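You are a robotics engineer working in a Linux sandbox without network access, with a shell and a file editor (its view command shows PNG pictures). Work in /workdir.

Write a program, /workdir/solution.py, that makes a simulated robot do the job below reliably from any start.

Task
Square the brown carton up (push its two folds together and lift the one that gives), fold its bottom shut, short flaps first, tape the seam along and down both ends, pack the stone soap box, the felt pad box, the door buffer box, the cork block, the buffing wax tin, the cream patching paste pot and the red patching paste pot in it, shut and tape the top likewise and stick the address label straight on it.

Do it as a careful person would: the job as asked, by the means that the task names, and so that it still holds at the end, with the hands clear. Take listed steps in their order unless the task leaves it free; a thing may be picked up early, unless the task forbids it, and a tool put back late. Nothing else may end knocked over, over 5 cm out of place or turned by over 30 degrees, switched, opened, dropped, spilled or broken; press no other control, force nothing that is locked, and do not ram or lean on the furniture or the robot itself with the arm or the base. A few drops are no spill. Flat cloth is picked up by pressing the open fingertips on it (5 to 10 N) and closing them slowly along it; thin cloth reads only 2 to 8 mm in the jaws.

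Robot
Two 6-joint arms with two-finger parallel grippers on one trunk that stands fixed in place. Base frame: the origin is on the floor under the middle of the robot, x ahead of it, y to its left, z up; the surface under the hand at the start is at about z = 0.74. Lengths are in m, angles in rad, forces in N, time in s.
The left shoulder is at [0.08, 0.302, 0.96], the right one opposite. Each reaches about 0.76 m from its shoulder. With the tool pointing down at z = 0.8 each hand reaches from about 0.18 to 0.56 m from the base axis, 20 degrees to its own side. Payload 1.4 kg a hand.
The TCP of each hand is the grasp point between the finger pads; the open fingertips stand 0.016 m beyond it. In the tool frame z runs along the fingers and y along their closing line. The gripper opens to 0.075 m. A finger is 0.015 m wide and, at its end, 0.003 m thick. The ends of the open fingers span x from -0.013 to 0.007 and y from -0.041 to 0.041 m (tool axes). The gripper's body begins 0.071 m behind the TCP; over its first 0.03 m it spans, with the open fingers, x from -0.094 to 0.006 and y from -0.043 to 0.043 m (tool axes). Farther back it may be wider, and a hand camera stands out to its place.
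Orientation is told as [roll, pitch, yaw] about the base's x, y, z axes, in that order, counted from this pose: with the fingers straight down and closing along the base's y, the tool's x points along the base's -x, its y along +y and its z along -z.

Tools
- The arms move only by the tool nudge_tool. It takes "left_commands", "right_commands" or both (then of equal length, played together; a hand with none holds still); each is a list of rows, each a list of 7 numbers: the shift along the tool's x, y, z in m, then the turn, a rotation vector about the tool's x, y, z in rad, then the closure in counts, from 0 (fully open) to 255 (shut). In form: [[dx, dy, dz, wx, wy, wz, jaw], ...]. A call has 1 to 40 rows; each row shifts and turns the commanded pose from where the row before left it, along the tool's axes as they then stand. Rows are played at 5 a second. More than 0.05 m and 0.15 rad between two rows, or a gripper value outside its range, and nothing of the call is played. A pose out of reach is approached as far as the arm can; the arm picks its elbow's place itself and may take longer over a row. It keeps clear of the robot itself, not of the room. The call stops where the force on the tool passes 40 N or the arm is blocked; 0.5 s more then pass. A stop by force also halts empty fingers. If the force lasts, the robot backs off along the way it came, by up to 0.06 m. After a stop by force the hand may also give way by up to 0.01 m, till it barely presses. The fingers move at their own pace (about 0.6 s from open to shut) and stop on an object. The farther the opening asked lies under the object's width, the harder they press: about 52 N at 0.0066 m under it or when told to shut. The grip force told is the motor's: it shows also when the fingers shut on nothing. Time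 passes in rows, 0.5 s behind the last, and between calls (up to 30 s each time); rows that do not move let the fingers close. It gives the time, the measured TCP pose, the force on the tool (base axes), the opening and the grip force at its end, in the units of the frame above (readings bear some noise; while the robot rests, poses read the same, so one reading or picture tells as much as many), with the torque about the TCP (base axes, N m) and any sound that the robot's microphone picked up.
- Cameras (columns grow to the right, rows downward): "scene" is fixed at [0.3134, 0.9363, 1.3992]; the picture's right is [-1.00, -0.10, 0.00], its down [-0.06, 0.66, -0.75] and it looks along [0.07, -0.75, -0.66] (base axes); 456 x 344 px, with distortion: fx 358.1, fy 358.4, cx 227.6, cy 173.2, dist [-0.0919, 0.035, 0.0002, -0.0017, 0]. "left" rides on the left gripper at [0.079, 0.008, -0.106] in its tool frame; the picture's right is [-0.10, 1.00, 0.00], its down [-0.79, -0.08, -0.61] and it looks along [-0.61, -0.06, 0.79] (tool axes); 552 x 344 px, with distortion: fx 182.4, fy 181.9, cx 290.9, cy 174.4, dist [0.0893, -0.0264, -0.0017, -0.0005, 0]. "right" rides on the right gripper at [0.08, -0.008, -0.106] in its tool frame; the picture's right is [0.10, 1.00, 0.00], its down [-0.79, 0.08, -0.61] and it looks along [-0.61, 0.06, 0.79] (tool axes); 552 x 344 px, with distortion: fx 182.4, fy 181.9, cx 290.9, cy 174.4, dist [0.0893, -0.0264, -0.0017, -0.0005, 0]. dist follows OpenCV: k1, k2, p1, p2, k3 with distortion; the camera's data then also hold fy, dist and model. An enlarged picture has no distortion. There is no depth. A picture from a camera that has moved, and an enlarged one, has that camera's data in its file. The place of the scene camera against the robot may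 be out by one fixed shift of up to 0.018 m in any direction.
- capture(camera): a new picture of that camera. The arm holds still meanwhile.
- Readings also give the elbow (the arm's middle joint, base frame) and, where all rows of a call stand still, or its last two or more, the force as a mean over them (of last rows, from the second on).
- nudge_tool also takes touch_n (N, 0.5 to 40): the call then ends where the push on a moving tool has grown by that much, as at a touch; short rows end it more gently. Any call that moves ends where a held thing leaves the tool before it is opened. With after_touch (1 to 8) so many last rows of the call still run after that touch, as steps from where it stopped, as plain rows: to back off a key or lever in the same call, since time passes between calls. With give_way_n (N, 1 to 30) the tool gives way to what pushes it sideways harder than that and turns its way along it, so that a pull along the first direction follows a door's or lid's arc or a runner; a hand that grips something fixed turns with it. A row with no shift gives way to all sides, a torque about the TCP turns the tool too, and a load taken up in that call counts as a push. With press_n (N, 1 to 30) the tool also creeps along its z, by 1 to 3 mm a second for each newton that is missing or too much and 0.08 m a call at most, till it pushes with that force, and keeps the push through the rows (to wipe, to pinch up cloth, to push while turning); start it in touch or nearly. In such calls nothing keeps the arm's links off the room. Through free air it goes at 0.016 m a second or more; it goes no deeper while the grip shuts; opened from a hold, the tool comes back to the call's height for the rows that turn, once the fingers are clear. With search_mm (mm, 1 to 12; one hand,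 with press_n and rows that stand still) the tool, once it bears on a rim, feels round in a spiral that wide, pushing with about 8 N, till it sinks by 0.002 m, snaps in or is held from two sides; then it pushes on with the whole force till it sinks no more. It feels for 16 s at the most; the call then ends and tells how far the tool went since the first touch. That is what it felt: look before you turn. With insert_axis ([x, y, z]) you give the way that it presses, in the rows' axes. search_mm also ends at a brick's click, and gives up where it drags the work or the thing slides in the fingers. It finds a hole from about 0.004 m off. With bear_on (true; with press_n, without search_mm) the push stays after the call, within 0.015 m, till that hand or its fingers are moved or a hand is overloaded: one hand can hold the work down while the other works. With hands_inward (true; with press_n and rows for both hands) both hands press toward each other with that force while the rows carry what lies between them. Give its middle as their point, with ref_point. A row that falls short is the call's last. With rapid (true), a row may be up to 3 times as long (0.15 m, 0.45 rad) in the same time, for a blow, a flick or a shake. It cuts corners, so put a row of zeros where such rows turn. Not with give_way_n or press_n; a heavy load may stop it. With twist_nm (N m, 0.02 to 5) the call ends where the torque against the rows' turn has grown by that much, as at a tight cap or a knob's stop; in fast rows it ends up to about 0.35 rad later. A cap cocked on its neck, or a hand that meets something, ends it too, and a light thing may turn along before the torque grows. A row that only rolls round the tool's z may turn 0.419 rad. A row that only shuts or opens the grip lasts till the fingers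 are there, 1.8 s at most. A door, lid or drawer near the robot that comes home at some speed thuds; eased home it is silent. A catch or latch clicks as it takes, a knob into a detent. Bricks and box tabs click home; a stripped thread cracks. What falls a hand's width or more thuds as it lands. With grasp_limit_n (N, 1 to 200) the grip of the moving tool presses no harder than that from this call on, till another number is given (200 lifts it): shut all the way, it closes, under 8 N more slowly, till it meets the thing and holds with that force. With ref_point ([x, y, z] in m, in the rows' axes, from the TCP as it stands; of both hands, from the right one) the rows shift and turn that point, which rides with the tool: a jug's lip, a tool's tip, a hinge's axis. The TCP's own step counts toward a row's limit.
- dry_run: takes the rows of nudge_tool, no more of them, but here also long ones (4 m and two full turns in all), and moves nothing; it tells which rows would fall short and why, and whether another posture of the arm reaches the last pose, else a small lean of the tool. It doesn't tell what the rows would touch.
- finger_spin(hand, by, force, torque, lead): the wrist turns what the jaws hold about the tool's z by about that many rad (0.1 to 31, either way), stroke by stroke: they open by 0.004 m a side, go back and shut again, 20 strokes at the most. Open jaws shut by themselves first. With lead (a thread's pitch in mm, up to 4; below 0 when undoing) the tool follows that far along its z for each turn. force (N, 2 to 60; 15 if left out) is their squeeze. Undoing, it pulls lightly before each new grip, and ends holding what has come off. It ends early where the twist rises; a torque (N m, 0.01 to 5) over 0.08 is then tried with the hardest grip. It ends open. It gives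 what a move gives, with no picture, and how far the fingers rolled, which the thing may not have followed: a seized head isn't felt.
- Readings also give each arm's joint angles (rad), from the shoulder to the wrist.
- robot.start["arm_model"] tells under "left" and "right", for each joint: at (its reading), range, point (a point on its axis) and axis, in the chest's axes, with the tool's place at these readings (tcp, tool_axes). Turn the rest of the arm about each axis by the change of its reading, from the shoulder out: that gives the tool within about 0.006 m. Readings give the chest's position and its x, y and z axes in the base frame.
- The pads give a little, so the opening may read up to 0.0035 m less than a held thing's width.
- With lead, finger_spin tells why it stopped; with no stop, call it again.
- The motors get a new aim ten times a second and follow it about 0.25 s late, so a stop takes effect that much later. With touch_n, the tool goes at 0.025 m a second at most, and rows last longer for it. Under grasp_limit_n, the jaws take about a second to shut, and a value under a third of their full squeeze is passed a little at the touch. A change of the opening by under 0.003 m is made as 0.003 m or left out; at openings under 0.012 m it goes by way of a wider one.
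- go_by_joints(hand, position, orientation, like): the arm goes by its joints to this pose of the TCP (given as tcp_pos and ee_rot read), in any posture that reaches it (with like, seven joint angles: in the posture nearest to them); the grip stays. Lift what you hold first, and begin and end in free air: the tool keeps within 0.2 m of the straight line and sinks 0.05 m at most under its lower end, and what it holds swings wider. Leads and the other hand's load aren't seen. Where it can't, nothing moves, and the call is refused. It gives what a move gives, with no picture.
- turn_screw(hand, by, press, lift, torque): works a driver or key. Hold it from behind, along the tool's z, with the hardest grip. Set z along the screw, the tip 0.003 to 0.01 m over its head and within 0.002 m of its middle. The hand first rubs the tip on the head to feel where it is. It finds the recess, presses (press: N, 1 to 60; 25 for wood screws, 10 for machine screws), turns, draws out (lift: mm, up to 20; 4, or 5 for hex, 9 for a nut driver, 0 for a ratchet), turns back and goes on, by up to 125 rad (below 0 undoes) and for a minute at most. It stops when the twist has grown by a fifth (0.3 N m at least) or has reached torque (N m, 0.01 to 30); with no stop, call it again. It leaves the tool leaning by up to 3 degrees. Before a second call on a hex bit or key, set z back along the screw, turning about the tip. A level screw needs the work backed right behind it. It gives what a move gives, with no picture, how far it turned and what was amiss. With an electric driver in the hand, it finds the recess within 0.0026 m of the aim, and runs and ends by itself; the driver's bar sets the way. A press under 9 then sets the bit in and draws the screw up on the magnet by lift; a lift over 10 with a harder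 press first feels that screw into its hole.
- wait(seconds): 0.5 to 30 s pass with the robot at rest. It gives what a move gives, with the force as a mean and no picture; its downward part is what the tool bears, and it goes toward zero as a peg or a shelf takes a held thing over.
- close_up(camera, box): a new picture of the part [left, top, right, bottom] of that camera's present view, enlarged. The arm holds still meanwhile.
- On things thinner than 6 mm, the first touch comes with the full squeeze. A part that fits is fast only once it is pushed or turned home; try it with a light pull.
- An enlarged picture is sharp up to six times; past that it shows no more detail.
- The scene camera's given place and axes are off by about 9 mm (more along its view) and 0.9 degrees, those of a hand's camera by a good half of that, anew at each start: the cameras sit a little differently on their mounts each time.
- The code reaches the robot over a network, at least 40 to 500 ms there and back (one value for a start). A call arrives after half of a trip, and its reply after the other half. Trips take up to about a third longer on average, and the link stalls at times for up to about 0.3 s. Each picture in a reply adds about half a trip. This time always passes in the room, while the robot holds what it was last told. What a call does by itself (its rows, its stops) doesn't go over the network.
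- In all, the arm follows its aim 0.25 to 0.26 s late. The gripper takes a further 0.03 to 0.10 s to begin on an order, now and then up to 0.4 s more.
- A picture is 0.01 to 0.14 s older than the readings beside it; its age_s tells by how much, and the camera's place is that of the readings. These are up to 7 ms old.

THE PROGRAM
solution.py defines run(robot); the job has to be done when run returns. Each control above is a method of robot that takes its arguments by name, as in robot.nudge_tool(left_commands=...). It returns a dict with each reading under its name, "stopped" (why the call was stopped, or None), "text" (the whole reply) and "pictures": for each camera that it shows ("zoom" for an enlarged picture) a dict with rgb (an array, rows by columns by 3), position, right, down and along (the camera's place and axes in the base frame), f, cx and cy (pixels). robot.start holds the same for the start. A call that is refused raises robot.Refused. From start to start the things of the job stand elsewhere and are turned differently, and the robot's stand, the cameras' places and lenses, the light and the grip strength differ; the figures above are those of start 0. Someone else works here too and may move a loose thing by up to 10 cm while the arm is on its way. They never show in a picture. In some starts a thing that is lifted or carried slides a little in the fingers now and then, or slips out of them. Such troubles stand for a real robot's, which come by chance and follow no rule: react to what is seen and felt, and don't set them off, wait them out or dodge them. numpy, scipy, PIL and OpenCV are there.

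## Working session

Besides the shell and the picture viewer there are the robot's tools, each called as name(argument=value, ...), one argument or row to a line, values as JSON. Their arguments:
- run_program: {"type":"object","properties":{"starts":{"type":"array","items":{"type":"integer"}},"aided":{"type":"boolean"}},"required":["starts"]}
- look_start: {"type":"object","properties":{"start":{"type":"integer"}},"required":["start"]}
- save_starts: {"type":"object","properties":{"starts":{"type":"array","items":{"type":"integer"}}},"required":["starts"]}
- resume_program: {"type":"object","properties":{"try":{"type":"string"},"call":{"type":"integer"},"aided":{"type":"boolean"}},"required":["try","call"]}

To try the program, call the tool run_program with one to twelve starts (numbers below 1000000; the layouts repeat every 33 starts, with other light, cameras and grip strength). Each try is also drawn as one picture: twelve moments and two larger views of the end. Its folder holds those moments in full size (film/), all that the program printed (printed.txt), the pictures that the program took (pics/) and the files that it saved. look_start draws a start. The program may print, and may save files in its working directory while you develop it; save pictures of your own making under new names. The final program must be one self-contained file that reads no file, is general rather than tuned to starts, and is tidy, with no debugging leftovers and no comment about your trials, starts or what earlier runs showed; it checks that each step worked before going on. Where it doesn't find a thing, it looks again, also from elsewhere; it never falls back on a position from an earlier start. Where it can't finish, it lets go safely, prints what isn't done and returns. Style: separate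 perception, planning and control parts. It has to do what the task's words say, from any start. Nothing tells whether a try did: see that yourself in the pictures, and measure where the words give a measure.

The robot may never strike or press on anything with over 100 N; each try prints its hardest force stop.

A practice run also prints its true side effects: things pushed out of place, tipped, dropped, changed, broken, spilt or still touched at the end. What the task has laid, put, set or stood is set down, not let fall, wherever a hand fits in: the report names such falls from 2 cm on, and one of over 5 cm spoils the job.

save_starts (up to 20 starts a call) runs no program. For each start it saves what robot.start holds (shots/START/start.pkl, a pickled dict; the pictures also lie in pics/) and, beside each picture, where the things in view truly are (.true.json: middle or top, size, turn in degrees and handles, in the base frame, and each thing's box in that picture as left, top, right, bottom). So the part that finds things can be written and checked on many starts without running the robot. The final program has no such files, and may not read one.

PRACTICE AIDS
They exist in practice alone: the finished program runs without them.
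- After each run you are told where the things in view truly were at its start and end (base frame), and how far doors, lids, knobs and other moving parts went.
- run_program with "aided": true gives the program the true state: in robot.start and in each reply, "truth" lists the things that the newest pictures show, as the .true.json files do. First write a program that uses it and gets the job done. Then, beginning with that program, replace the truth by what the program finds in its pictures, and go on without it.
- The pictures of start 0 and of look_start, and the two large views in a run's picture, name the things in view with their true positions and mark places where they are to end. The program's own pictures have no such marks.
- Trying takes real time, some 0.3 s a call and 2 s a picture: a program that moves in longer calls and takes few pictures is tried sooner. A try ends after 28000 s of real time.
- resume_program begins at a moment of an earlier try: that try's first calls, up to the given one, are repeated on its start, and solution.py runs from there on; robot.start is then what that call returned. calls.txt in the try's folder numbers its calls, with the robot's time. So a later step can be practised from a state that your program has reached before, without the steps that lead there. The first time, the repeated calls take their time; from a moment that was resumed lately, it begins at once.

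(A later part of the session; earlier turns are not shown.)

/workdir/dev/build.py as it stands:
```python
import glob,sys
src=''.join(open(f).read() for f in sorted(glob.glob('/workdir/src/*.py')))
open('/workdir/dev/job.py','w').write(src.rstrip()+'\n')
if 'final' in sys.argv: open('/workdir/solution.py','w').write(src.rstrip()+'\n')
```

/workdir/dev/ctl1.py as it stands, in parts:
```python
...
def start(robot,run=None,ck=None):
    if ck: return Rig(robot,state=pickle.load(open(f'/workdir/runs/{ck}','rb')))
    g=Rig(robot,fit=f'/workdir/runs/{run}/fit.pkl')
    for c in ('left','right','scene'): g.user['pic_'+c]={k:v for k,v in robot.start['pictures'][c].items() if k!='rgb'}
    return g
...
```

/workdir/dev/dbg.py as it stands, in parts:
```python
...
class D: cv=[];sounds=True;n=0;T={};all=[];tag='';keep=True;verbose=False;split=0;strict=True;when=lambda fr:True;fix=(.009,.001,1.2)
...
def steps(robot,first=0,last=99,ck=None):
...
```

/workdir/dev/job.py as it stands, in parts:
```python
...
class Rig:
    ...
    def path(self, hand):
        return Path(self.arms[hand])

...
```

```bash
cd /workdir; cat src/70_flow.py src/60_job.py | cut -c1-200 | tail -c +29501
```

```text
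in(reached.values())
            if aimed == last and behind > last - (6 if peak > 120 else 10):
                break
            for hand in HANDS:
                effort[hand] = np.clip(effort[hand] + 0.012 * (aimed - reached[hand]), 0.5, 1.7)
            target = np.clip(behind + (15 if behind < 45 else 28), aimed, last)
        rig.wait(seconds)
        turns = np.linspace(aimed, aimed - (70 if peak > 120 else 45), 10)[1:]
        rig.play(*[along(hand, turns, np.linspace(0.6, 0, 9) ** 2).by(Z * 0.06) for hand in HANDS])

    def lift_good(self, grasp, found):
        """From just over it. Returns whether the good is in the hand."""
        rig = self.rig
        pose = shifted(grasp.taking(found.place), -Z * found.rise)
        rig.play(rig.path('left').line(hover('left', pose), step=0.012).line(pose, step=0.012))
        rig.settle('left', tolerance=0.003)
        rig.play(rig.path('left').hold(6, opening=0), grasp_limit_n=30)
        if abs(rig.width('left') - grasp.span) > 0.007:
            rig.play(rig.path('left').hold(3, opening=OPEN).line(hover('left', pose), step=0.012))
            return False
        self.held['left'] = Hold(grasp.good, grasp.hull(), found.place, pose, min(OPEN, grasp.span + 0.02))
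        rig.arms['left'].carried = [(Z * GOOD_WEIGHT, TIP)]
        rig.play(rig.path('left').line(hover('left', hover('left', pose)), rows=5))
        return True

    def put_in(self, grasp, carton):
        rig = self.rig
        way = SLOTS[grasp.good].way(carton, grasp)
        self.go(left=way[0])
        rig.play(rig.path('left').line(way[1], step=0.02))
        rig.settle('left')
        path = rig.path('left')
        for pose in way[2:]:
            path.line(pose, step=0.01, turn=0.06)
        rig.play(path.hold(2))
        self.emptied('left')
        path = rig.path('left').hold(3, opening=grasp.span + 0.009).line(backed(way[-1], 0.02), rows=3)
        for pose in way[-3::-1]:
            path.line(pose, step=0.02)
        rig.play(path)

    def lift_gun(self, gun, to_work):
        """From over it. Returns whether the gun is in the hand."""
        rig = self.rig
        pose = handle_pose(gun, to_work)
        rig.play(rig.path('right').line(shifted(pose, Z * 0.045)))
        rig.settle('right')
        rig.play(rig.path('right').line(pose, step=0.015).hold(3, opening=0), grasp_limit_n=FULL_GRIP)
        if abs(rig.width('right') - 0.022) > 0.005:
            rig.play(rig.path('right').hold(3, opening=GUN_OPENING).by(Z * 0.09))
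            return False
        self.held['right'] = Hold('gun', gun_hull(to_work), gun, pose, GUN_OPENING)
        rig.arms['right'].carried = [(Z * GUN_WEIGHT, on_gun(-0.01, 0, to_work))]
        rig.play(rig.path('right').by(Z * 0.04, rows=5))
        return True

    def run_tape(self, carton, top):
        """With the gun in hand: up the right wall, along the seam and down the left wall.

        The tape only sticks where the roller bears on it, so the left hand holds the flaps down and the carton still."""
        rig = self.rig
        end = HALF_LENGTH + CARD / 2 + ROLLER
        rig.arms['right'].push_point = on_gun(*ROLLER_AT)

        def roll(*stations):
            """Through stations (along, height over the top, tilt, push along, push down). Returns where the roller is."""
            path = rig.path('right')
            for along, height, tilt, push, down in stations:
                path.line(roller_pose(carton, along, top + height, tilt), step=0.008, turn=0.06,
                          push=carton.left * push - Z * down)
            rig.play(path)
            position, axes = rig.pose('right')
            roller = position + axes @ on_gun(*ROLLER_AT)
            return (roller - carton.centre) @ carton.left, roller[2] - top

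        self.go(right=roller_pose(carton, -0.2, top + 0.035, 5))
        rig.play(self.travel('left', seam_pose(carton, 0.07, top + 0.07), 0.05),
                 self.travel('right', roller_pose(carton, -end - 0.03, top - TAIL, 0)))
        rig.settle(*HANDS)
        rig.play(rig.path('left').line(seam_pose(carton, 0.07, top + 0.04)).line(seam_pose(carton, 0.07, top), rows=8, push=-Z * 14))
        wall, _ = roll((-end, -TAIL, 0, 0, 0), (-end, -TAIL, 0, 3, 0), (-end, -TAIL, 0, 6, 0))
        wall, _ = roll((wall, -0.014, 0, 6, 0), (wall, -0.008, 0, 3, 0), (wall, -0.004, 0, 0.5, 0))
        _, level = roll((wall, 0.014, 0, 0, 0), (wall + 0.02, 0.015, 0, 0, 0), (wall + 0.02, ROLLER, 0, 0, 4),
                        (wall + 0.022, ROLLER, 0, 0.5, 8))
        _, level = roll((wall + 0.05, level, 0, 1, 9), (-0.03, level, 0, 1, 10))
        steady = steady_pose(carton, top)
        rig.play(rig.path('left').hold(3, push=ZERO).line(backed(rig.arms['left'].goal, 0.04), opening=0)
                 .swing(shifted(steady, Z * 0.04)).line(steady, rows=4).hold(5, push=-Z * 20))
        wall += 2 * end
        _, level = roll((0.03, level, -18, 0.5, 9), (wall - 0.035, level, FAR_TILT, 0.5, 8))
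        roll((wall - 0.016, level, FAR_TILT, 0, 6.5))
        roll((wall - 0.016, level, FAR_TILT, 0, 2), (wall - 0.016, level, FAR_TILT, 0, 0), (wall, level - 0.002, FAR_TILT, 0, 0),
             (wall + 0.002, level - 0.02, FAR_TILT, 0, 1))
        wall, _ = roll((wall, level - 0.02, FAR_TILT, -3, 1), (wall, level - 0.02, FAR_TILT, -6, 1))
        roll((wall, level - ROLLER - TAIL, FAR_TILT, -6, 1))
        roll((wall, level - ROLLER - TAIL, FAR_TILT, -2, 0), (wall + 0.01, level - ROLLER - TAIL, FAR_TILT, 0, 0))
        rig.play(rig.path('right').line(roller_pose(carton, wall + 0.01, top + 0.05, -15), step=0.015)
                 .line(roller_pose(carton, 0, top + 0.08, 0)))
        rig.play(rig.path('left').hold(3, push=ZERO).by(Z * 0.03).line(backed(shifted(steady, Z * 0.03), 0.06)),
                 rig.path('right').line(roller_pose(carton, -0.15, top + 0.09, 5)))

    def peel_label(self, label, way):
        rig = self.rig
        self.go(LABEL_OPENING, right=way[0])
        rig.settle('right')
        rig.play(rig.path('right').line(way[1], step=0.01))
        rig.settle('right')
        rig.play(rig.path('right').hold(6, opening=0), grasp_limit_n=20)
        self.held['right'] = Hold('label', np.array([[0, 0, 0.06, 0.04], [0, 0, 0.1, 0.04]]), label, way[1], LABEL_OPENING)
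        rig.play(rig.path('right').line(way[2], rows=6).line(way[3], rows=8).line(way[4], rows=8))

    def press_label(self, carton, *alongs):
        """The left hand's fingertips press the label on at one place after another, and stay at the last."""
        path = self.rig.path('left')
        for along in alongs:
            if path.push.any():
                path.hold(2, push=ZERO).by(Z * 0.008, rows=2)
            path.line(rub_pose(carton, along, 0.008, 20), rows=2).line(rub_pose(carton, along, 0, 20), rows=2).hold(3, push=-Z * 8)
        self.rig.play(path)

    def lay_label(self, carton, way):
        """The right hand lays the label down; the left one presses it on and holds it while the right one lets go."""
        rig = self.rig
        rig.play(self.travel('right', way[0]), self.travel('left', rub_pose(carton, 0.11, 0.08, 20), LABEL_OPENING))
        rig.settle(*HANDS)
        try:
            rig.play(rig.path('right').line(way[1], rows=5).through(way[2:]))
            self.press_label(carton, 0.045, 0.022, 0, 0.02)
        finally:
            self.emptied('right')
            path = rig.path('right').hold(3, opening=0.014).by(Z * 0.005, rows=2).by(Z * 0.004 - carton.left * 0.04, rows=8)
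            rig.play(path.line(within_reach('right', shifted(path.pose, (Z - carton.left) * 0.05))), grasp_limit_n=FULL_GRIP)

    def rub_label(self, carton):
        rig = self.rig
        self.go(LABEL_OPENING, left=rub_pose(carton, 0.02, 0.025, 20), right=ASIDE['right'])
        self.press_label(carton, -0.012, -0.03, -0.048)
        path = rig.path('left').hold(2, push=ZERO).by(Z * 0.008, rows=2)
        path.line(rub_pose(carton, -0.052, 0.008, 55)).by(-Z * 0.008, rows=2).hold(2, push=-Z * 7)
        rig.play(path.line(rub_pose(carton, 0.052, 0, 55), step=0.005).hold(2, push=ZERO).by(Z * 0.06))
```

```bash
cd /workdir; cat src/00_head.py src/20_control.py | cut -c1-200; sed -n '/^def rub_pose/,/^def /p;/^def lay_way/,/^def /p;/^def label_plan/,/^def /p;/^def peel_way/,/^def /p' src/50_planning.py; cat dev/l.sh
```

```text
"""Square a flat carton up, shut and tape its bottom, pack it, shut and tape its top and label it.

The file has five parts:
  geometry    small helpers, the arm's kinematics and the sizes of the things
  control     moving the two soft arms to true poses, and taking pictures
  perception  calibrating the arms on the bench's grain and finding the things in pictures
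  planning    hand poses for each step and free places on the bench
  the job     the steps in their order, each checked before the next
"""
import copy
import itertools
import re

import cv2
import numpy as np
from scipy.spatial.distance import cdist
from scipy.spatial.transform import Rotation

# ======================================================================================================================
# Control
# ======================================================================================================================

FRICTION_LAG = rad([0.25, 0.15, 0.3, 0.7, 0.55, 0.55])      # how far each motor trails its aim,
LOAD_LAG = rad([0.05, 0.08, 0.1, 0.1, 0.1, 0.1])            # and how much more for each N m that it bears
MOTOR_STIFFNESS = np.array([80, 80, 80, 10, 10, 10.0])      # N m / rad
FULL_GRIP = 200


class Trouble(Exception):
    """A step that didn't work and couldn't be put right."""


class Stopped(Trouble):
    """A move that was cut short."""


class Dropped(Stopped):
    """The held thing has left the hand."""

    def __init__(self, hand):
        super().__init__(f'what the {hand} hand held has left it')
        self.hand = hand


class View:
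    """One picture with its camera's lens and place."""

    def __init__(self, picture, camera):
        self.camera = camera
        self.rgb = np.ascontiguousarray(picture['rgb'])
        self.position = np.array(picture['position'], float)
        u, _, v = np.linalg.svd(np.array([picture['right'], picture['down'], picture['along']], float).T)
        self.axes = u @ v
        self.lens = np.array([[picture['f'], 0, picture['cx']], [0, picture.get('fy', picture['f']), picture['cy']],
                              [0, 0, 1.0]])
        self.distortion = np.array(picture.get('dist', np.zeros(5)), float)
        self.joints = self.loads = self.opening = self.tool = self.other_arm = None

    def pixels(self, local):
        depth = np.maximum(local[..., 2], 1e-4)
        x, y = local[..., 0] / depth, local[..., 1] / depth
        r2 = np.minimum(x * x + y * y, 3.6)
        k1, k2, p1, p2, k3 = self.distortion
        gain = 1 + r2 * (k1 + r2 * (k2 + r2 * k3))
        u = x * gain + 2 * p1 * x * y + p2 * (r2 + 2 * x * x)
        v = y * gain + p1 * (r2 + 2 * y * y) + 2 * p2 * x * y
        return np.stack([self.lens[0, 0] * u + self.lens[0, 2], self.lens[1, 1] * v + self.lens[1, 2]], -1)

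    def project(self, points):
        return self.pixels((np.asarray(points, float) - self.position) @ self.axes)

    def local_rays(self, pixels):
        pixels = np.asarray(pixels, float).reshape(-1, 1, 2)
        flat = cv2.undistortPointsIter(pixels, self.lens, self.distortion, None, None, (3, 30, 1e-8)).reshape(-1, 2)
        return np.column_stack([flat, np.ones(len(flat))])

    def on_level(self, pixels, z):
        rays = self.local_rays(pixels) @ self.axes.T
        return self.position + rays * ((z - self.position[2]) / rays[:, 2])[:, None]

    def sample(self, points, image=None, smooth=cv2.INTER_LINEAR):
        """The picture (or an image of its size) at a 2-D array of points of the room; zero outside the view."""
        pixels = self.project(points).astype(np.float32)
        pixels[(points - self.position) @ self.axes[:, 2] < 0.01] = -10
        return cv2.remap(self.rgb if image is None else image, pixels[..., 0], pixels[..., 1], smooth)


class Arm:
    """One arm: how its readings differ from the truth, and what it was last told."""

    def __init__(self, hand, start):
        self.hand = hand
        self.offset = np.zeros(6)
        self.give = rad([0.0, 0.02, 0.17, 0.08, 0.0, 0.12])
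        self.play = np.zeros(6)
        self.aim = self.read_pose(start)
        camera = View(start['pictures'][hand], hand)
        self.mount = self.aim[1].T @ (camera.position - self.aim[0]), self.aim[1].T @ camera.axes
        self.goal = self.aim
        self.lag, self.trim = np.zeros(6), np.zeros(6)
        self.opening = OPEN
        self.push, self.push_point = ZERO, TIP
        self.carried = []

    def read_pose(self, reply):
        axes = Rotation.from_euler('xyz', reply[self.hand + '_ee_rot']).as_matrix() @ DOWN
        return np.array(reply[self.hand + '_tcp_pos'], float), axes

    def read_joints(self, reply):
        return (solve_arm(self.hand, self.read_pose(reply))[0] + np.delete(reply[self.hand + '_joint angles'], 2)) / 2

    def loads(self):
        return [(self.push, self.push_point)] + self.carried

    def bending(self, q, loads):
        """True joint angles less the read ones, the moment on each joint, and the loads' share of the motors' torque."""
        weight, exerted = joint_torques(self.hand, q, loads)
        moment = weight - exerted
        return self.offset + self.give * moment + self.play * np.tanh(moment / 0.05), moment, exerted

    def true_pose(self, q, loads):
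        return chain(self.hand, q + self.bending(q, loads)[0])[2]

    def place_camera(self, view):
        view.tool = position, axes = self.true_pose(view.joints, view.loads)
        view.position, view.axes = position + axes @ self.mount[0], axes @ self.mount[1]

    def row_to(self, pose, opening, push):
        """The nudge_tool row that brings the tool to a true pose, allowing for sag, friction and the loads."""
        self.opening, self.push = opening, push
        q = solve_arm(self.hand, pose)[0]
        self.lag = np.clip(self.lag + (q - solve_arm(self.hand, self.goal)[0]) / 0.003, -1, 1)
        bending, moment, exerted = self.bending(q, self.loads())
        aim = q - bending + self.lag * (FRICTION_LAG + LOAD_LAG * np.abs(moment)) + self.trim + exerted / MOTOR_STIFFNESS
        position, axes = chain(self.hand, np.clip(aim, LIMITS[:, 0] + 0.015, LIMITS[:, 1] - 0.015))[2]
        shift, turn = self.aim[1].T @ (position - self.aim[0]), rotvec(self.aim[1].T @ axes)
        part = min(1.0, 0.0495 / (norm(shift) + 1e-9), 0.149 / (norm(turn) + 1e-9))
        shift, turn = shift * part, turn * part
        self.aim = self.aim[0] + self.aim[1] @ shift, self.aim[1] @ turned(turn)
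        self.goal = pose
        return [*map(float, shift), *map(float, turn), int(np.clip(round(255 * (1 - opening / OPEN)), 0, 255))]


def swing_poses(hand, start, goal, step, turn):
    """Through free air: the TCP goes straight while the wrist turns the way that its joints allow."""
    first, last = solve_arm(hand, start)[0], solve_arm(hand, goal)[0]

    def at(part):
        by_joints = chain(hand, first + (last - first) * part)[2]
        straight = start[0] + (goal[0] - start[0]) * part
        for blend in (1.0, 0.66, 0.33):
            found = by_joints[0] + (straight - by_joints[0]) * blend, by_joints[1]
            if reach_margin(hand, found) > 0.04:
                return found
        return by_joints

    marks = [start] + [at(part) for part in np.linspace(0, 1, 13)[1:-1]] + [goal]
    cost = np.cumsum([0] + [max(norm(b[0] - a[0]) / step, angle_between(a[1], b[1]) / turn, 1e-6)
                            for a, b in zip(marks, marks[1:])])
    rows = int(np.ceil(cost[-1]))
    places = np.interp(np.arange(1, rows + 1) / rows * cost[-1], cost, np.arange(len(marks)))
    lower = np.minimum(places.astype(int), len(marks) - 2)
    return [between(marks[i], marks[i + 1], place - i) for i, place in zip(lower, places)]


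class Path:
    """A way for one hand, row by row; each row is (pose, opening, push)."""

    def __init__(self, arm):
        self.hand = arm.hand
        self.pose, self.opening, self.push = arm.goal, arm.opening, arm.push
        self.rows = []

    def row(self, i):
        return self.rows[min(i, len(self.rows) - 1)]

    def through(self, poses, opening=None, push=None):
        """Rows at these poses, over which the push changes evenly; a new opening is asked for at once."""
        first = self.push
        self.opening = self.opening if opening is None else opening
        self.push = first if push is None else np.asarray(push, float)
        for i, pose in enumerate(poses):
            self.rows.append((pose, self.opening, first + (self.push - first) * (i + 1) / len(poses)))
        self.pose = poses[-1]
        return self

    def line(self, pose, step=0.03, turn=0.11, rows=1, **changes):
        pose = np.asarray(pose[0], float), pose[1]
        rows = max(rows, int(np.ceil(norm(pose[0] - self.pose[0]) / step)),
                   int(np.ceil(angle_between(pose[1], self.pose[1]) / turn)))
        return self.through([between(self.pose, pose, (i + 1) / rows) for i in range(rows)], **changes)

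    def by(self, shift, **options):
        return self.line(shifted(self.pose, shift), **options)

    def hold(self, rows=1, **changes):
        return self.through([self.pose] * rows, **changes)

    def swing(self, pose, step=0.04, **changes):
        return self.through(swing_poses(self.hand, self.pose, (np.asarray(pose[0], float), pose[1]), step, 0.135), **changes)


class Rig:
    """The robot, spoken to in true poses."""

    def __init__(self, robot):
        self.robot = robot
        self.reply = robot.start
        self.arms = {hand: Arm(hand, robot.start) for hand in HANDS}
        self.lenses = {camera: View(picture, camera) for camera, picture in robot.start['pictures'].items()}

    def call(self, tool, **arguments):
        reply = getattr(self.robot, tool)(**arguments)
        if 'left_tcp_pos' in reply:
            self.reply = reply
        return reply

    def pose(self, hand):
        arm = self.arms[hand]
        return arm.true_pose(arm.read_joints(self.reply), arm.loads())

    def tip(self, hand):
        position, axes = self.pose(hand)
        return position + axes @ TIP

    def miss(self, hand):
        """Where the fingertips are, less where they are meant to be."""
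        goal = self.arms[hand].goal
        return self.tip(hand) - goal[0] - goal[1] @ TIP

    def width(self, hand):
        return self.reply[hand + '_gripper_width']

    def path(self, hand):
        return Path(self.arms[hand])

    def play(self, *paths, **options):
        """Play the paths together. Raises Stopped where they are cut short."""
        rows = np.arange(max(len(path.rows) for path in paths) + 1)
        while len(rows):
            batch = np.array_split(rows, np.ceil(len(rows) / 40))[0]
            commands = {path.hand + '_commands': [self.arms[path.hand].row_to(*path.row(i)) for i in batch] for path in paths}
            reply = self.call('nudge_tool', **commands, **options)
            reason = reply['stopped'] or next((f'out of reach: {text}' for key, text in reply.items() if 'out of reach' in key), '')
            halt = re.search(r'row (\d+)', reply['stopped'] or '')
            batch = batch[:max(1, int(halt[1]))] if halt else batch
            for path in paths if reason else ():
                self.start_afresh(path.hand, path.row(batch[-1])[1])
            for hand, arm in self.arms.items():
                if self.width(hand) < 0.012 and (arm.carried or f'({hand} hand): the held thing left' in reason):
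                    raise Dropped(hand)
            if reason and 'the held thing left' not in reason:       # that alarm also comes when a thing shifts in the jaws
                raise Stopped(reason)
            rows = rows[len(batch):]

    def start_afresh(self, hand, opening):
        """After a call that was cut short, the robot's aim is where the hand stands."""
        arm = self.arms[hand]
        arm.aim, arm.opening, arm.push = arm.read_pose(self.reply), opening, ZERO
        arm.lag, arm.trim = np.zeros(6), np.zeros(6)
        arm.goal = self.pose(hand)

    def settle(self, *hands, tolerance=0.002, tries=2):
        """In free air: correct what is left between the pose asked for and the pose read."""
        for _ in range(tries):
            off = [hand for hand in hands if norm(self.miss(hand)) > tolerance]
            if not off:
                return
            for hand in off:
                arm = self.arms[hand]
                error = solve_arm(hand, arm.goal)[0] - solve_arm(hand, self.pose(hand))[0]
                large = np.abs(error) > 0.002
                arm.trim = arm.trim + np.where(large & (np.sign(error) * arm.lag > 0.9), 0.8 * error, 0)
                arm.lag = np.where(large, np.sign(error), arm.lag)
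            self.play(*[self.path(hand).hold() for hand in off])

    def wait(self, seconds):
        self.call('wait', seconds=seconds)

    def look(self, camera, box=None):
        """A new picture, or an enlarged part [left, top, right, bottom] of the camera's view."""
        if box is None:
            view = View(self.call('capture', camera=camera)['pictures'][camera], camera)
        else:
            view = View(self.call('close_up', camera=camera, box=[int(v) for v in box])['pictures']['zoom'], camera)
        return self.placed(view) if camera in HANDS else view

    def placed(self, view):
        """A hand camera's view, given the place that this camera truly has now."""
        hand, other = view.camera, HANDS[view.camera == 'left']
        arm = self.arms[hand]
        view.joints, view.loads, view.opening = arm.read_joints(self.reply), arm.loads(), self.width(hand)
        view.other_arm = arm_balls(other, self.pose(other), hand_hull(self.width(other)))
        arm.place_camera(view)
        return view


def peel_way(label, tilt, skew):
    """The right hand's way to the label's free end, and on with it off the feeder.

    skew is how far the fingers are turned in the plane of the pinched end."""
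    pose = with_point(label.at(0, 0.013 - LABEL_LENGTH / 2, FEEDER_TOP),
                      pointing(label.far * cosd(tilt) - Z * sind(tilt), label.left) @ about_y(rad(skew)))
    return [backed(pose, 0.045), pose] + [shifted(pose, (Z - label.far / 2) * up) for up in (0.02, 0.06, 0.12)]


def lay_way(carton, skew):
def lay_way(carton, skew):
    """The right hand's way that sets the hanging label's end on the near top flap, and lays the rest down from there."""
    axes, free = pointing(carton.left * cosd(32) - Z * sind(32), -carton.far) @ about_y(rad(skew)), LABEL_LENGTH - 0.012
    way = [with_point(carton.at(LABEL_LENGTH / 2 - free * cosd(angle), LABEL_ACROSS, RIM['top'] + CARD / 2 + free * sind(angle)), axes)
           for angle in np.linspace(43, 4, 13)]
    return [shifted(way[0], Z * 0.03)] + way


def label_plan(label, cartons):
def label_plan(label, cartons):
    """Which of these places of the carton, and which tilt and skew, let the right hand both take the label and lay it."""
    def margin(carton, tilt, skew):
        return min(ease('right', pose) for pose in peel_way(label, tilt, skew) + lay_way(carton, skew))

    plans = [(carton, tilt, skew) for skew in (0, 15, -15, 30, -30) for carton in cartons for tilt in (40, 48, 55, 32, 62)]
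    return max(plans, key=lambda plan: min(margin(*plan), 0.1))


def rub_pose(carton, along, up, lean):
def rub_pose(carton, along, up, lean):
    """The left hand's fingertips over the label."""
    return with_point(carton.at(along, LABEL_ACROSS, RIM['top'] + CARD / 2 + up), pointing(-Z - carton.left * tand(lean), carton.left))


def view_pose(point, axes, distance):
#!/bin/bash
# l.sh run [from-checkpoint] [width]
for d in /workdir/runs/${1}_*; do echo "== ${d##*/}"
awk -v c="CKPT $2" 'f||c=="CKPT "{print} index($0,c)==1{f=1}' $d/log.txt | grep -v '^fix\|bench (\|^CKPT' | cut -c1-${3:-170} | uniq; tail -5 $d/printed.txt 2>/dev/null| cut -c1-200; done
```

```bash
cd /workdir; python3 dev/build.py; cat > solution.py <<'E'
import sys; sys.path.insert(0,'/workdir/dev')
from dbg import *
def run(robot):
    if int(robot.start['left_tcp_pos'][0]*1e4)%2:
        D.verbose=('roll',); D.split=3; D.when=lambda fr: fr.f_locals.get('top',1)<0.88
    steps(robot,0,11)
E
grep -n "^RIM" src/*.py
```

```text
src/15_things.py:5:RIM = {'bottom': BENCH + 0.1765, 'top': BENCH + 0.1045}           # the long flaps' hinges while that end is up
```

run_program(
  starts=[66,67,68,69],
  aided=true,
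)

```text
start 66: the program ran to its end; ended at 450 s after 207 calls; force stops 0; side effects: none; picture: runs/092_start66/film.png
truly, at the start (base frame, m): stone soap box middle [0.393, 0.456, 0.754], turned 95.0 degrees; brown carton inside top [0.479, 0.155, 0.818], turned -98.0 degrees; felt pad box middle [0.63, 0.489, 0.756], turned 123.0 degrees; door buffer box middle [0.712, 0.297, 0.752], turned -74.0 degrees; cork block middle [0.512, 0.465, 0.753], turned -77.0 degrees; buffing wax tin middle [0.443, 0.357, 0.755], turned -114.0 degrees; patching paste pot middle [0.518, 0.586, 0.76], turned 57.0 degrees; patching paste pot middle [0.315, 0.327, 0.76], turned 96.0 degrees; address label middle [0.481, -0.379, 0.815], turned -108.0 degrees; brown carton back bottom flap middle [0.415, 0.013, 0.751], turned to 0.0 degrees (shut 90.0, open 0.0); brown carton right bottom flap middle [0.414, -0.023, 0.744], turned to -0.0 degrees (shut 90.0, open 0.0); brown carton left bottom flap middle [0.444, 0.195, 0.748], turned to 0.0 degrees (shut 90.0, open 0.0); brown carton back wall middle [0.503, 0.001, 0.751], turned to 178.0 degrees (shut 90.0, open 0.0); brown carton right wall middle [0.498, -0.034, 0.744], turned to 2.0 degrees (shut 90.0, open 0.0); brown carton front bottom flap middle [0.436, 0.161, 0.742], turned to 0.0 degrees (shut 90.0, open 0.0); brown carton left wall middle [0.528, 0.184, 0.748], turned to 2.0 degrees (shut 90.0, open 0.0)
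truly, at the end (base frame, m): brown carton middle [0.374, -0.138, 0.866], turned -35.0 degrees; stone soap box middle [0.393, 0.456, 0.754], turned 95.0 degrees; brown carton inside top [0.418, -0.075, 0.911], turned -35.0 degrees; door buffer box middle [0.712, 0.297, 0.752], turned -74.0 degrees; cork block middle [0.512, 0.465, 0.753], turned -77.0 degrees; buffing wax tin middle [0.443, 0.357, 0.755], turned -114.0 degrees; patching paste pot middle [0.518, 0.586, 0.76], turned 57.0 degrees; patching paste pot middle [0.315, 0.327, 0.76], turned 96.0 degrees; address label middle [0.481, -0.379, 0.815], turned -108.0 degrees; brown carton front bottom flap middle [0.391, -0.113, 0.94], turned to 52.9 degrees (shut 90.0, open 0.0); brown carton right wall middle [0.512, -0.14, 0.866], turned to 87.4 degrees (shut 90.0, open 0.0); label feeder middle [0.506, -0.387, 0.777], turned -108.0 degrees; brown carton left bottom flap middle [0.359, -0.036, 0.911], turned to 93.2 degrees (shut 90.0, open 0.0); brown carton back bottom flap middle [0.456, -0.031, 0.95], turned to 30.6 degrees (shut 90.0, open 0.0); brown carton front top flap middle [0.375, -0.137, 0.778], turned to 1.8 degrees (shut 90.0, open 0.0); brown carton right top flap middle [0.512, -0.14, 0.782], turned to -0.0 degrees (shut 90.0, open 0.0)
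truly, parts that move: brown carton back bottom flap turns from 90 (shut) to 0 (open) degrees: 0 at the start, 0 to 61 on the way, 30.6 at the end; brown carton right bottom flap turns from 90 (shut) to 0 (open) degrees: -0 at the start, -0 to 154.2 on the way, 93.2 at the end; brown carton left bottom flap turns from 90 (shut) to 0 (open) degrees: 0 at the start, 0 to 153.8 on the way, 93.2 at the end; brown carton back wall turns from 90 (shut) to 0 (open) degrees: 178 at the start, 45 to 178 on the way, 92.6 at the end; brown carton right wall turns from 90 (shut) to 0 (open) degrees: 2 at the start, 2 to 135 on the way, 87.4 at the end; brown carton front bottom flap turns from 90 (shut) to 0 (open) degrees: 0 at the start, 0 to 90.5 on the way, 52.9 at the end; brown carton left wall turns from 90 (shut) to 0 (open) degrees: 2 at the start, 2 to 135 on the way, 87.4 at the end; brown carton left top flap turns from 90 (shut) to 0 (open) degrees: 0 at the start, 0 to 0 on the way, -0 at the end

start 67: the program ran to its end; ended at 1076 s after 498 calls; force stops 0; side effects: none; picture: runs/092_start67/film.png
truly, at the start (base frame, m): brown carton middle [0.435, 0.155, 0.742], turned -90.0 degrees; stone soap box middle [0.422, 0.422, 0.754], turned 178.0 degrees; brown carton inside top [0.39, 0.155, 0.818], turned -90.0 degrees; felt pad box middle [0.292, 0.308, 0.756], turned 32.0 degrees; door buffer box middle [0.597, 0.415, 0.752], turned -49.0 degrees; cork block middle [0.643, 0.331, 0.753], turned 111.0 degrees; buffing wax tin middle [0.41, 0.313, 0.755], turned -139.0 degrees; patching paste pot middle [0.401, 0.526, 0.76], turned -107.0 degrees; patching paste pot middle [0.518, 0.424, 0.76], turned 69.0 degrees; address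 label middle [0.51, -0.365, 0.815], turned -90.0 degrees; brown carton back bottom flap middle [0.346, 0.005, 0.751], turned to 0.0 degrees (shut 90.0, open 0.0); brown carton front bottom flap middle [0.346, 0.155, 0.742], turned to 0.0 degrees (shut 90.0, open 0.0); brown carton left bottom flap middle [0.35, 0.19, 0.748], turned to 0.0 degrees (shut 90.0, open 0.0); brown carton back wall middle [0.435, 0.005, 0.751], turned to 178.0 degrees (shut 90.0, open 0.0); brown carton left wall middle [0.435, 0.19, 0.748], turned to 2.0 degrees (shut 90.0, open 0.0); brown carton back top flap middle [0.524, 0.005, 0.751], turned to 0.0 degrees (shut 90.0, open 0.0)
truly, at the end (base frame, m): brown carton middle [0.505, 0.08, 0.792], turned -87.0 degrees; stone soap box middle [0.395, 0.012, 0.761], turned 90.0 degrees; brown carton inside top [0.429, 0.076, 0.748], turned -87.0 degrees; felt pad box middle [0.377, 0.083, 0.762], turned -88.0 degrees; door buffer box middle [0.45, 0.148, 0.76], turned -90.0 degrees; cork block middle [0.472, 0.013, 0.76], turned 14.0 degrees; buffing wax tin middle [0.459, 0.081, 0.758], turned 131.0 degrees; patching paste pot middle [0.393, 0.074, 0.797], turned 125.0 degrees; patching paste pot middle [0.46, 0.082, 0.793], turned -27.0 degrees; address label middle [0.395, 0.069, 0.845], turned 2.0 degrees; brown carton left top flap middle [0.427, 0.147, 0.838], turned to 91.6 degrees (shut 90.0, open 0.0); brown carton left wall middle [0.423, 0.185, 0.792], turned to 87.4 degrees (shut 90.0, open 0.0); red tape gun middle [0.457, -0.224, 0.769], turned 7.0 degrees; label feeder middle [0.536, -0.365, 0.777], turned -90.0 degrees; brown carton back top flap middle [0.39, 0.068, 0.843], turned to 90.1 degrees (shut 90.0, open 0.0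); brown carton front top flap middle [0.467, 0.078, 0.843], turned to 90.2 degrees (shut 90.0, open 0.0)
truly, parts that move: brown carton back bottom flap turns from 90 (shut) to 0 (open) degrees: 0 at the start, 0 to 90.4 on the way, 90 at the end; brown carton front bottom flap turns from 90 (shut) to 0 (open) degrees: 0 at the start, 0 to 90.4 on the way, 90 at the end; brown carton left bottom flap turns from 90 (shut) to 0 (open) degrees: 0 at the start, 0 to 152.2 on the way, 89.7 at the end; brown carton back wall turns from 90 (shut) to 0 (open) degrees: 178 at the start, 45 to 178 on the way, 92.6 at the end; brown carton left wall turns from 90 (shut) to 0 (open) degrees: 2 at the start, 2 to 135 on the way, 87.4 at the end; brown carton back top flap turns from 90 (shut) to 0 (open) degrees: 0 at the start, 0 to 90.3 on the way, 90.1 at the end; brown carton left top flap turns from 90 (shut) to 0 (open) degrees: 0 at the start, -89.4 to 151 on the way, 91.6 at the end; brown carton front top flap turns from 90 (shut) to 0 (open) degrees: 0 at the start, 0 to 90.4 on the way, 90.2 at the end

start 68: the program ran to its end; ended at 944 s after 527 calls; force stops 0; side effects: none; picture: runs/092_start68/film.png
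truly, at the start (base frame, m): brown carton middle [0.545, 0.135, 0.742], turned -120.0 degrees; stone soap box middle [0.422, 0.505, 0.754], turned -130.0 degrees; brown carton inside top [0.506, 0.157, 0.818], turned -120.0 degrees; felt pad box middle [0.756, 0.399, 0.756], turned -126.0 degrees; door buffer box middle [0.375, 0.29, 0.752], turned -135.0 degrees; cork block middle [0.63, 0.353, 0.753], turned 173.0 degrees; buffing wax tin middle [0.384, 0.395, 0.755], turned -67.0 degrees; patching paste pot middle [0.521, 0.386, 0.76], turned -137.0 degrees; patching paste pot middle [0.326, 0.073, 0.76], turned -157.0 degrees; address label middle [0.536, -0.45, 0.815], turned -63.0 degrees; brown carton back bottom flap middle [0.392, 0.05, 0.751], turned to 0.0 degrees (shut 90.0, open 0.0); brown carton back wall middle [0.469, 0.005, 0.751], turned to 178.0 degrees (shut 90.0, open 0.0); brown carton left bottom flap middle [0.489, 0.208, 0.748], turned to 0.0 degrees (shut 90.0, open 0.0); brown carton front bottom flap middle [0.468, 0.179, 0.742], turned to 0.0 degrees (shut 90.0, open 0.0); brown carton back top flap middle [0.546, -0.04, 0.751], turned to 0.0 degrees (shut 90.0, open 0.0); brown carton left wall middle [0.562, 0.165, 0.748], turned to 2.0 degrees (shut 90.0, open 0.0)
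truly, at the end (base frame, m): brown carton middle [0.49, 0.081, 0.792], turned -65.0 degrees; stone soap box middle [0.414, -0.02, 0.761], turned 110.0 degrees; felt pad box middle [0.756, 0.399, 0.756], turned -126.0 degrees; cork block middle [0.483, 0.011, 0.76], turned 37.0 degrees; patching paste pot middle [0.407, 0.367, 0.76], turned -133.0 degrees; patching paste pot middle [0.446, 0.064, 0.794], turned -177.0 degrees; address label middle [0.536, -0.45, 0.815], turned -63.0 degrees; brown carton left top flap middle [0.36, 0.173, 0.864], turned to -50.1 degrees (shut 90.0, open 0.0); red tape gun middle [0.388, -0.418, 0.769], turned 71.0 degrees; brown carton left wall middle [0.374, 0.147, 0.792], turned to 87.4 degrees (shut 90.0, open 0.0); brown carton right top flap middle [0.483, -0.081, 0.864], turned to -49.0 degrees (shut 90.0, open 0.0); brown carton front top flap middle [0.489, 0.081, 0.881], turned to 1.0 degrees (shut 90.0, open 0.0); label feeder middle [0.559, -0.438, 0.777], turned -63.0 degrees; brown carton back top flap middle [0.354, 0.01, 0.881], turned to 0.3 degrees (shut 90.0, open 0.0); brown carton right wall middle [0.469, -0.055, 0.792], turned to 87.4 degrees (shut 90.0, open 0.0); brown carton back wall middle [0.354, 0.01, 0.792], turned to 92.6 degrees (shut 90.0, open 0.0)
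truly, parts that move: brown carton back bottom flap turns from 90 (shut) to 0 (open) degrees: 0 at the start, 0 to 90.4 on the way, 90.1 at the end; brown carton back wall turns from 90 (shut) to 0 (open) degrees: 178 at the start, 45 to 178 on the way, 92.6 at the end; brown carton left bottom flap turns from 90 (shut) to 0 (open) degrees: 0 at the start, 0 to 152.7 on the way, 89.9 at the end; brown carton front bottom flap turns from 90 (shut) to 0 (open) degrees: 0 at the start, 0 to 90.4 on the way, 90.2 at the end; brown carton back top flap turns from 90 (shut) to 0 (open) degrees: 0 at the start, 0 to 0.3 on the way, 0.3 at the end; brown carton left wall turns from 90 (shut) to 0 (open) degrees: 2 at the start, 2 to 135 on the way, 87.4 at the end; brown carton right bottom flap turns from 90 (shut) to 0 (open) degrees: -0 at the start, -0 to 155.4 on the way, 89.9 at the end; brown carton right wall turns from 90 (shut) to 0 (open) degrees: 2 at the start, 2 to 135 on the way, 87.4 at the end

start 69: the program ran to its end; ended at 1082 s after 495 calls; force stops 0; side effects: cp wax was dropped, not set down; buffing wax tin was let fall 5 cm into its place; picture: runs/092_start69/film.png
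truly, at the start (base frame, m): brown carton middle [0.366, -0.023, 0.742], turned -64.0 degrees; stone soap box middle [0.336, 0.382, 0.754], turned 160.0 degrees; brown carton inside top [0.326, -0.043, 0.818], turned -64.0 degrees; felt pad box middle [0.44, 0.338, 0.756], turned 36.0 degrees; door buffer box middle [0.603, 0.363, 0.752], turned 137.0 degrees; cork block middle [0.592, 0.051, 0.753], turned -148.0 degrees; buffing wax tin middle [0.323, 0.241, 0.755], turned -105.0 degrees; patching paste pot middle [0.429, 0.233, 0.76], turned -111.0 degrees; patching paste pot middle [0.637, 0.186, 0.76], turned -72.0 degrees; address label middle [0.395, -0.518, 0.815], turned -96.0 degrees; brown carton left bottom flap middle [0.274, -0.029, 0.748], turned to 0.0 degrees (shut 90.0, open 0.0); brown carton front bottom flap middle [0.286, -0.062, 0.742], turned to 0.0 degrees (shut 90.0, open 0.0); brown carton left wall middle [0.35, 0.008, 0.748], turned to 2.0 degrees (shut 90.0, open 0.0); brown carton back bottom flap middle [0.352, -0.197, 0.751], turned to 0.0 degrees (shut 90.0, open 0.0); brown carton back wall middle [0.432, -0.157, 0.751], turned to 178.0 degrees (shut 90.0, open 0.0); brown carton left top flap middle [0.426, 0.046, 0.748], turned to 0.0 degrees (shut 90.0, open 0.0)
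truly, at the end (base frame, m): brown carton middle [0.506, 0.089, 0.792], turned -85.0 degrees; stone soap box middle [0.391, 0.017, 0.761], turned 106.0 degrees; brown carton inside top [0.429, 0.082, 0.748], turned -85.0 degrees; felt pad box middle [0.424, 0.082, 0.766], turned -86.0 degrees; door buffer box middle [0.435, 0.161, 0.76], turned -85.0 degrees; cork block middle [0.475, 0.018, 0.76], turned -164.0 degrees; buffing wax tin middle [0.476, 0.086, 0.758], turned -179.0 degrees; patching paste pot middle [0.376, 0.078, 0.766], turned 97.0 degrees; patching paste pot middle [0.463, 0.088, 0.793], turned -142.0 degrees; address label middle [0.393, 0.08, 0.845], turned 6.0 degrees; brown carton left wall middle [0.419, 0.19, 0.792], turned to 87.4 degrees (shut 90.0, open 0.0); red tape gun middle [0.457, -0.37, 0.769], turned 7.0 degrees; brown carton back top flap middle [0.391, 0.072, 0.843], turned to 90.1 degrees (shut 90.0, open 0.0); label feeder middle [0.421, -0.521, 0.777], turned -96.0 degrees; brown carton front top flap middle [0.468, 0.085, 0.843], turned to 90.2 degrees (shut 90.0, open 0.0); brown carton left bottom flap middle [0.424, 0.152, 0.745], turned to 89.7 degrees (shut 90.0, open 0.0)
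truly, parts that move: brown carton left bottom flap turns from 90 (shut) to 0 (open) degrees: 0 at the start, 0 to 153.7 on the way, 89.7 at the end; brown carton front bottom flap turns from 90 (shut) to 0 (open) degrees: 0 at the start, 0 to 90.4 on the way, 90 at the end; brown carton left wall turns from 90 (shut) to 0 (open) degrees: 2 at the start, 2 to 135 on the way, 87.4 at the end; brown carton back bottom flap turns from 90 (shut) to 0 (open) degrees: 0 at the start, 0 to 90.4 on the way, 90 at the end; brown carton back wall turns from 90 (shut) to 0 (open) degrees: 178 at the start, 45 to 178 on the way, 92.6 at the end; brown carton left top flap turns from 90 (shut) to 0 (open) degrees: 0 at the start, -86.3 to 150.8 on the way, 91.4 at the end; brown carton back top flap turns from 90 (shut) to 0 (open) degrees: 0 at the start, 0 to 90.4 on the way, 90.1 at the end; brown carton front top flap turns from 90 (shut) to 0 (open) degrees: 0 at the start, 0 to 90.3 on the way, 90.2 at the end
```

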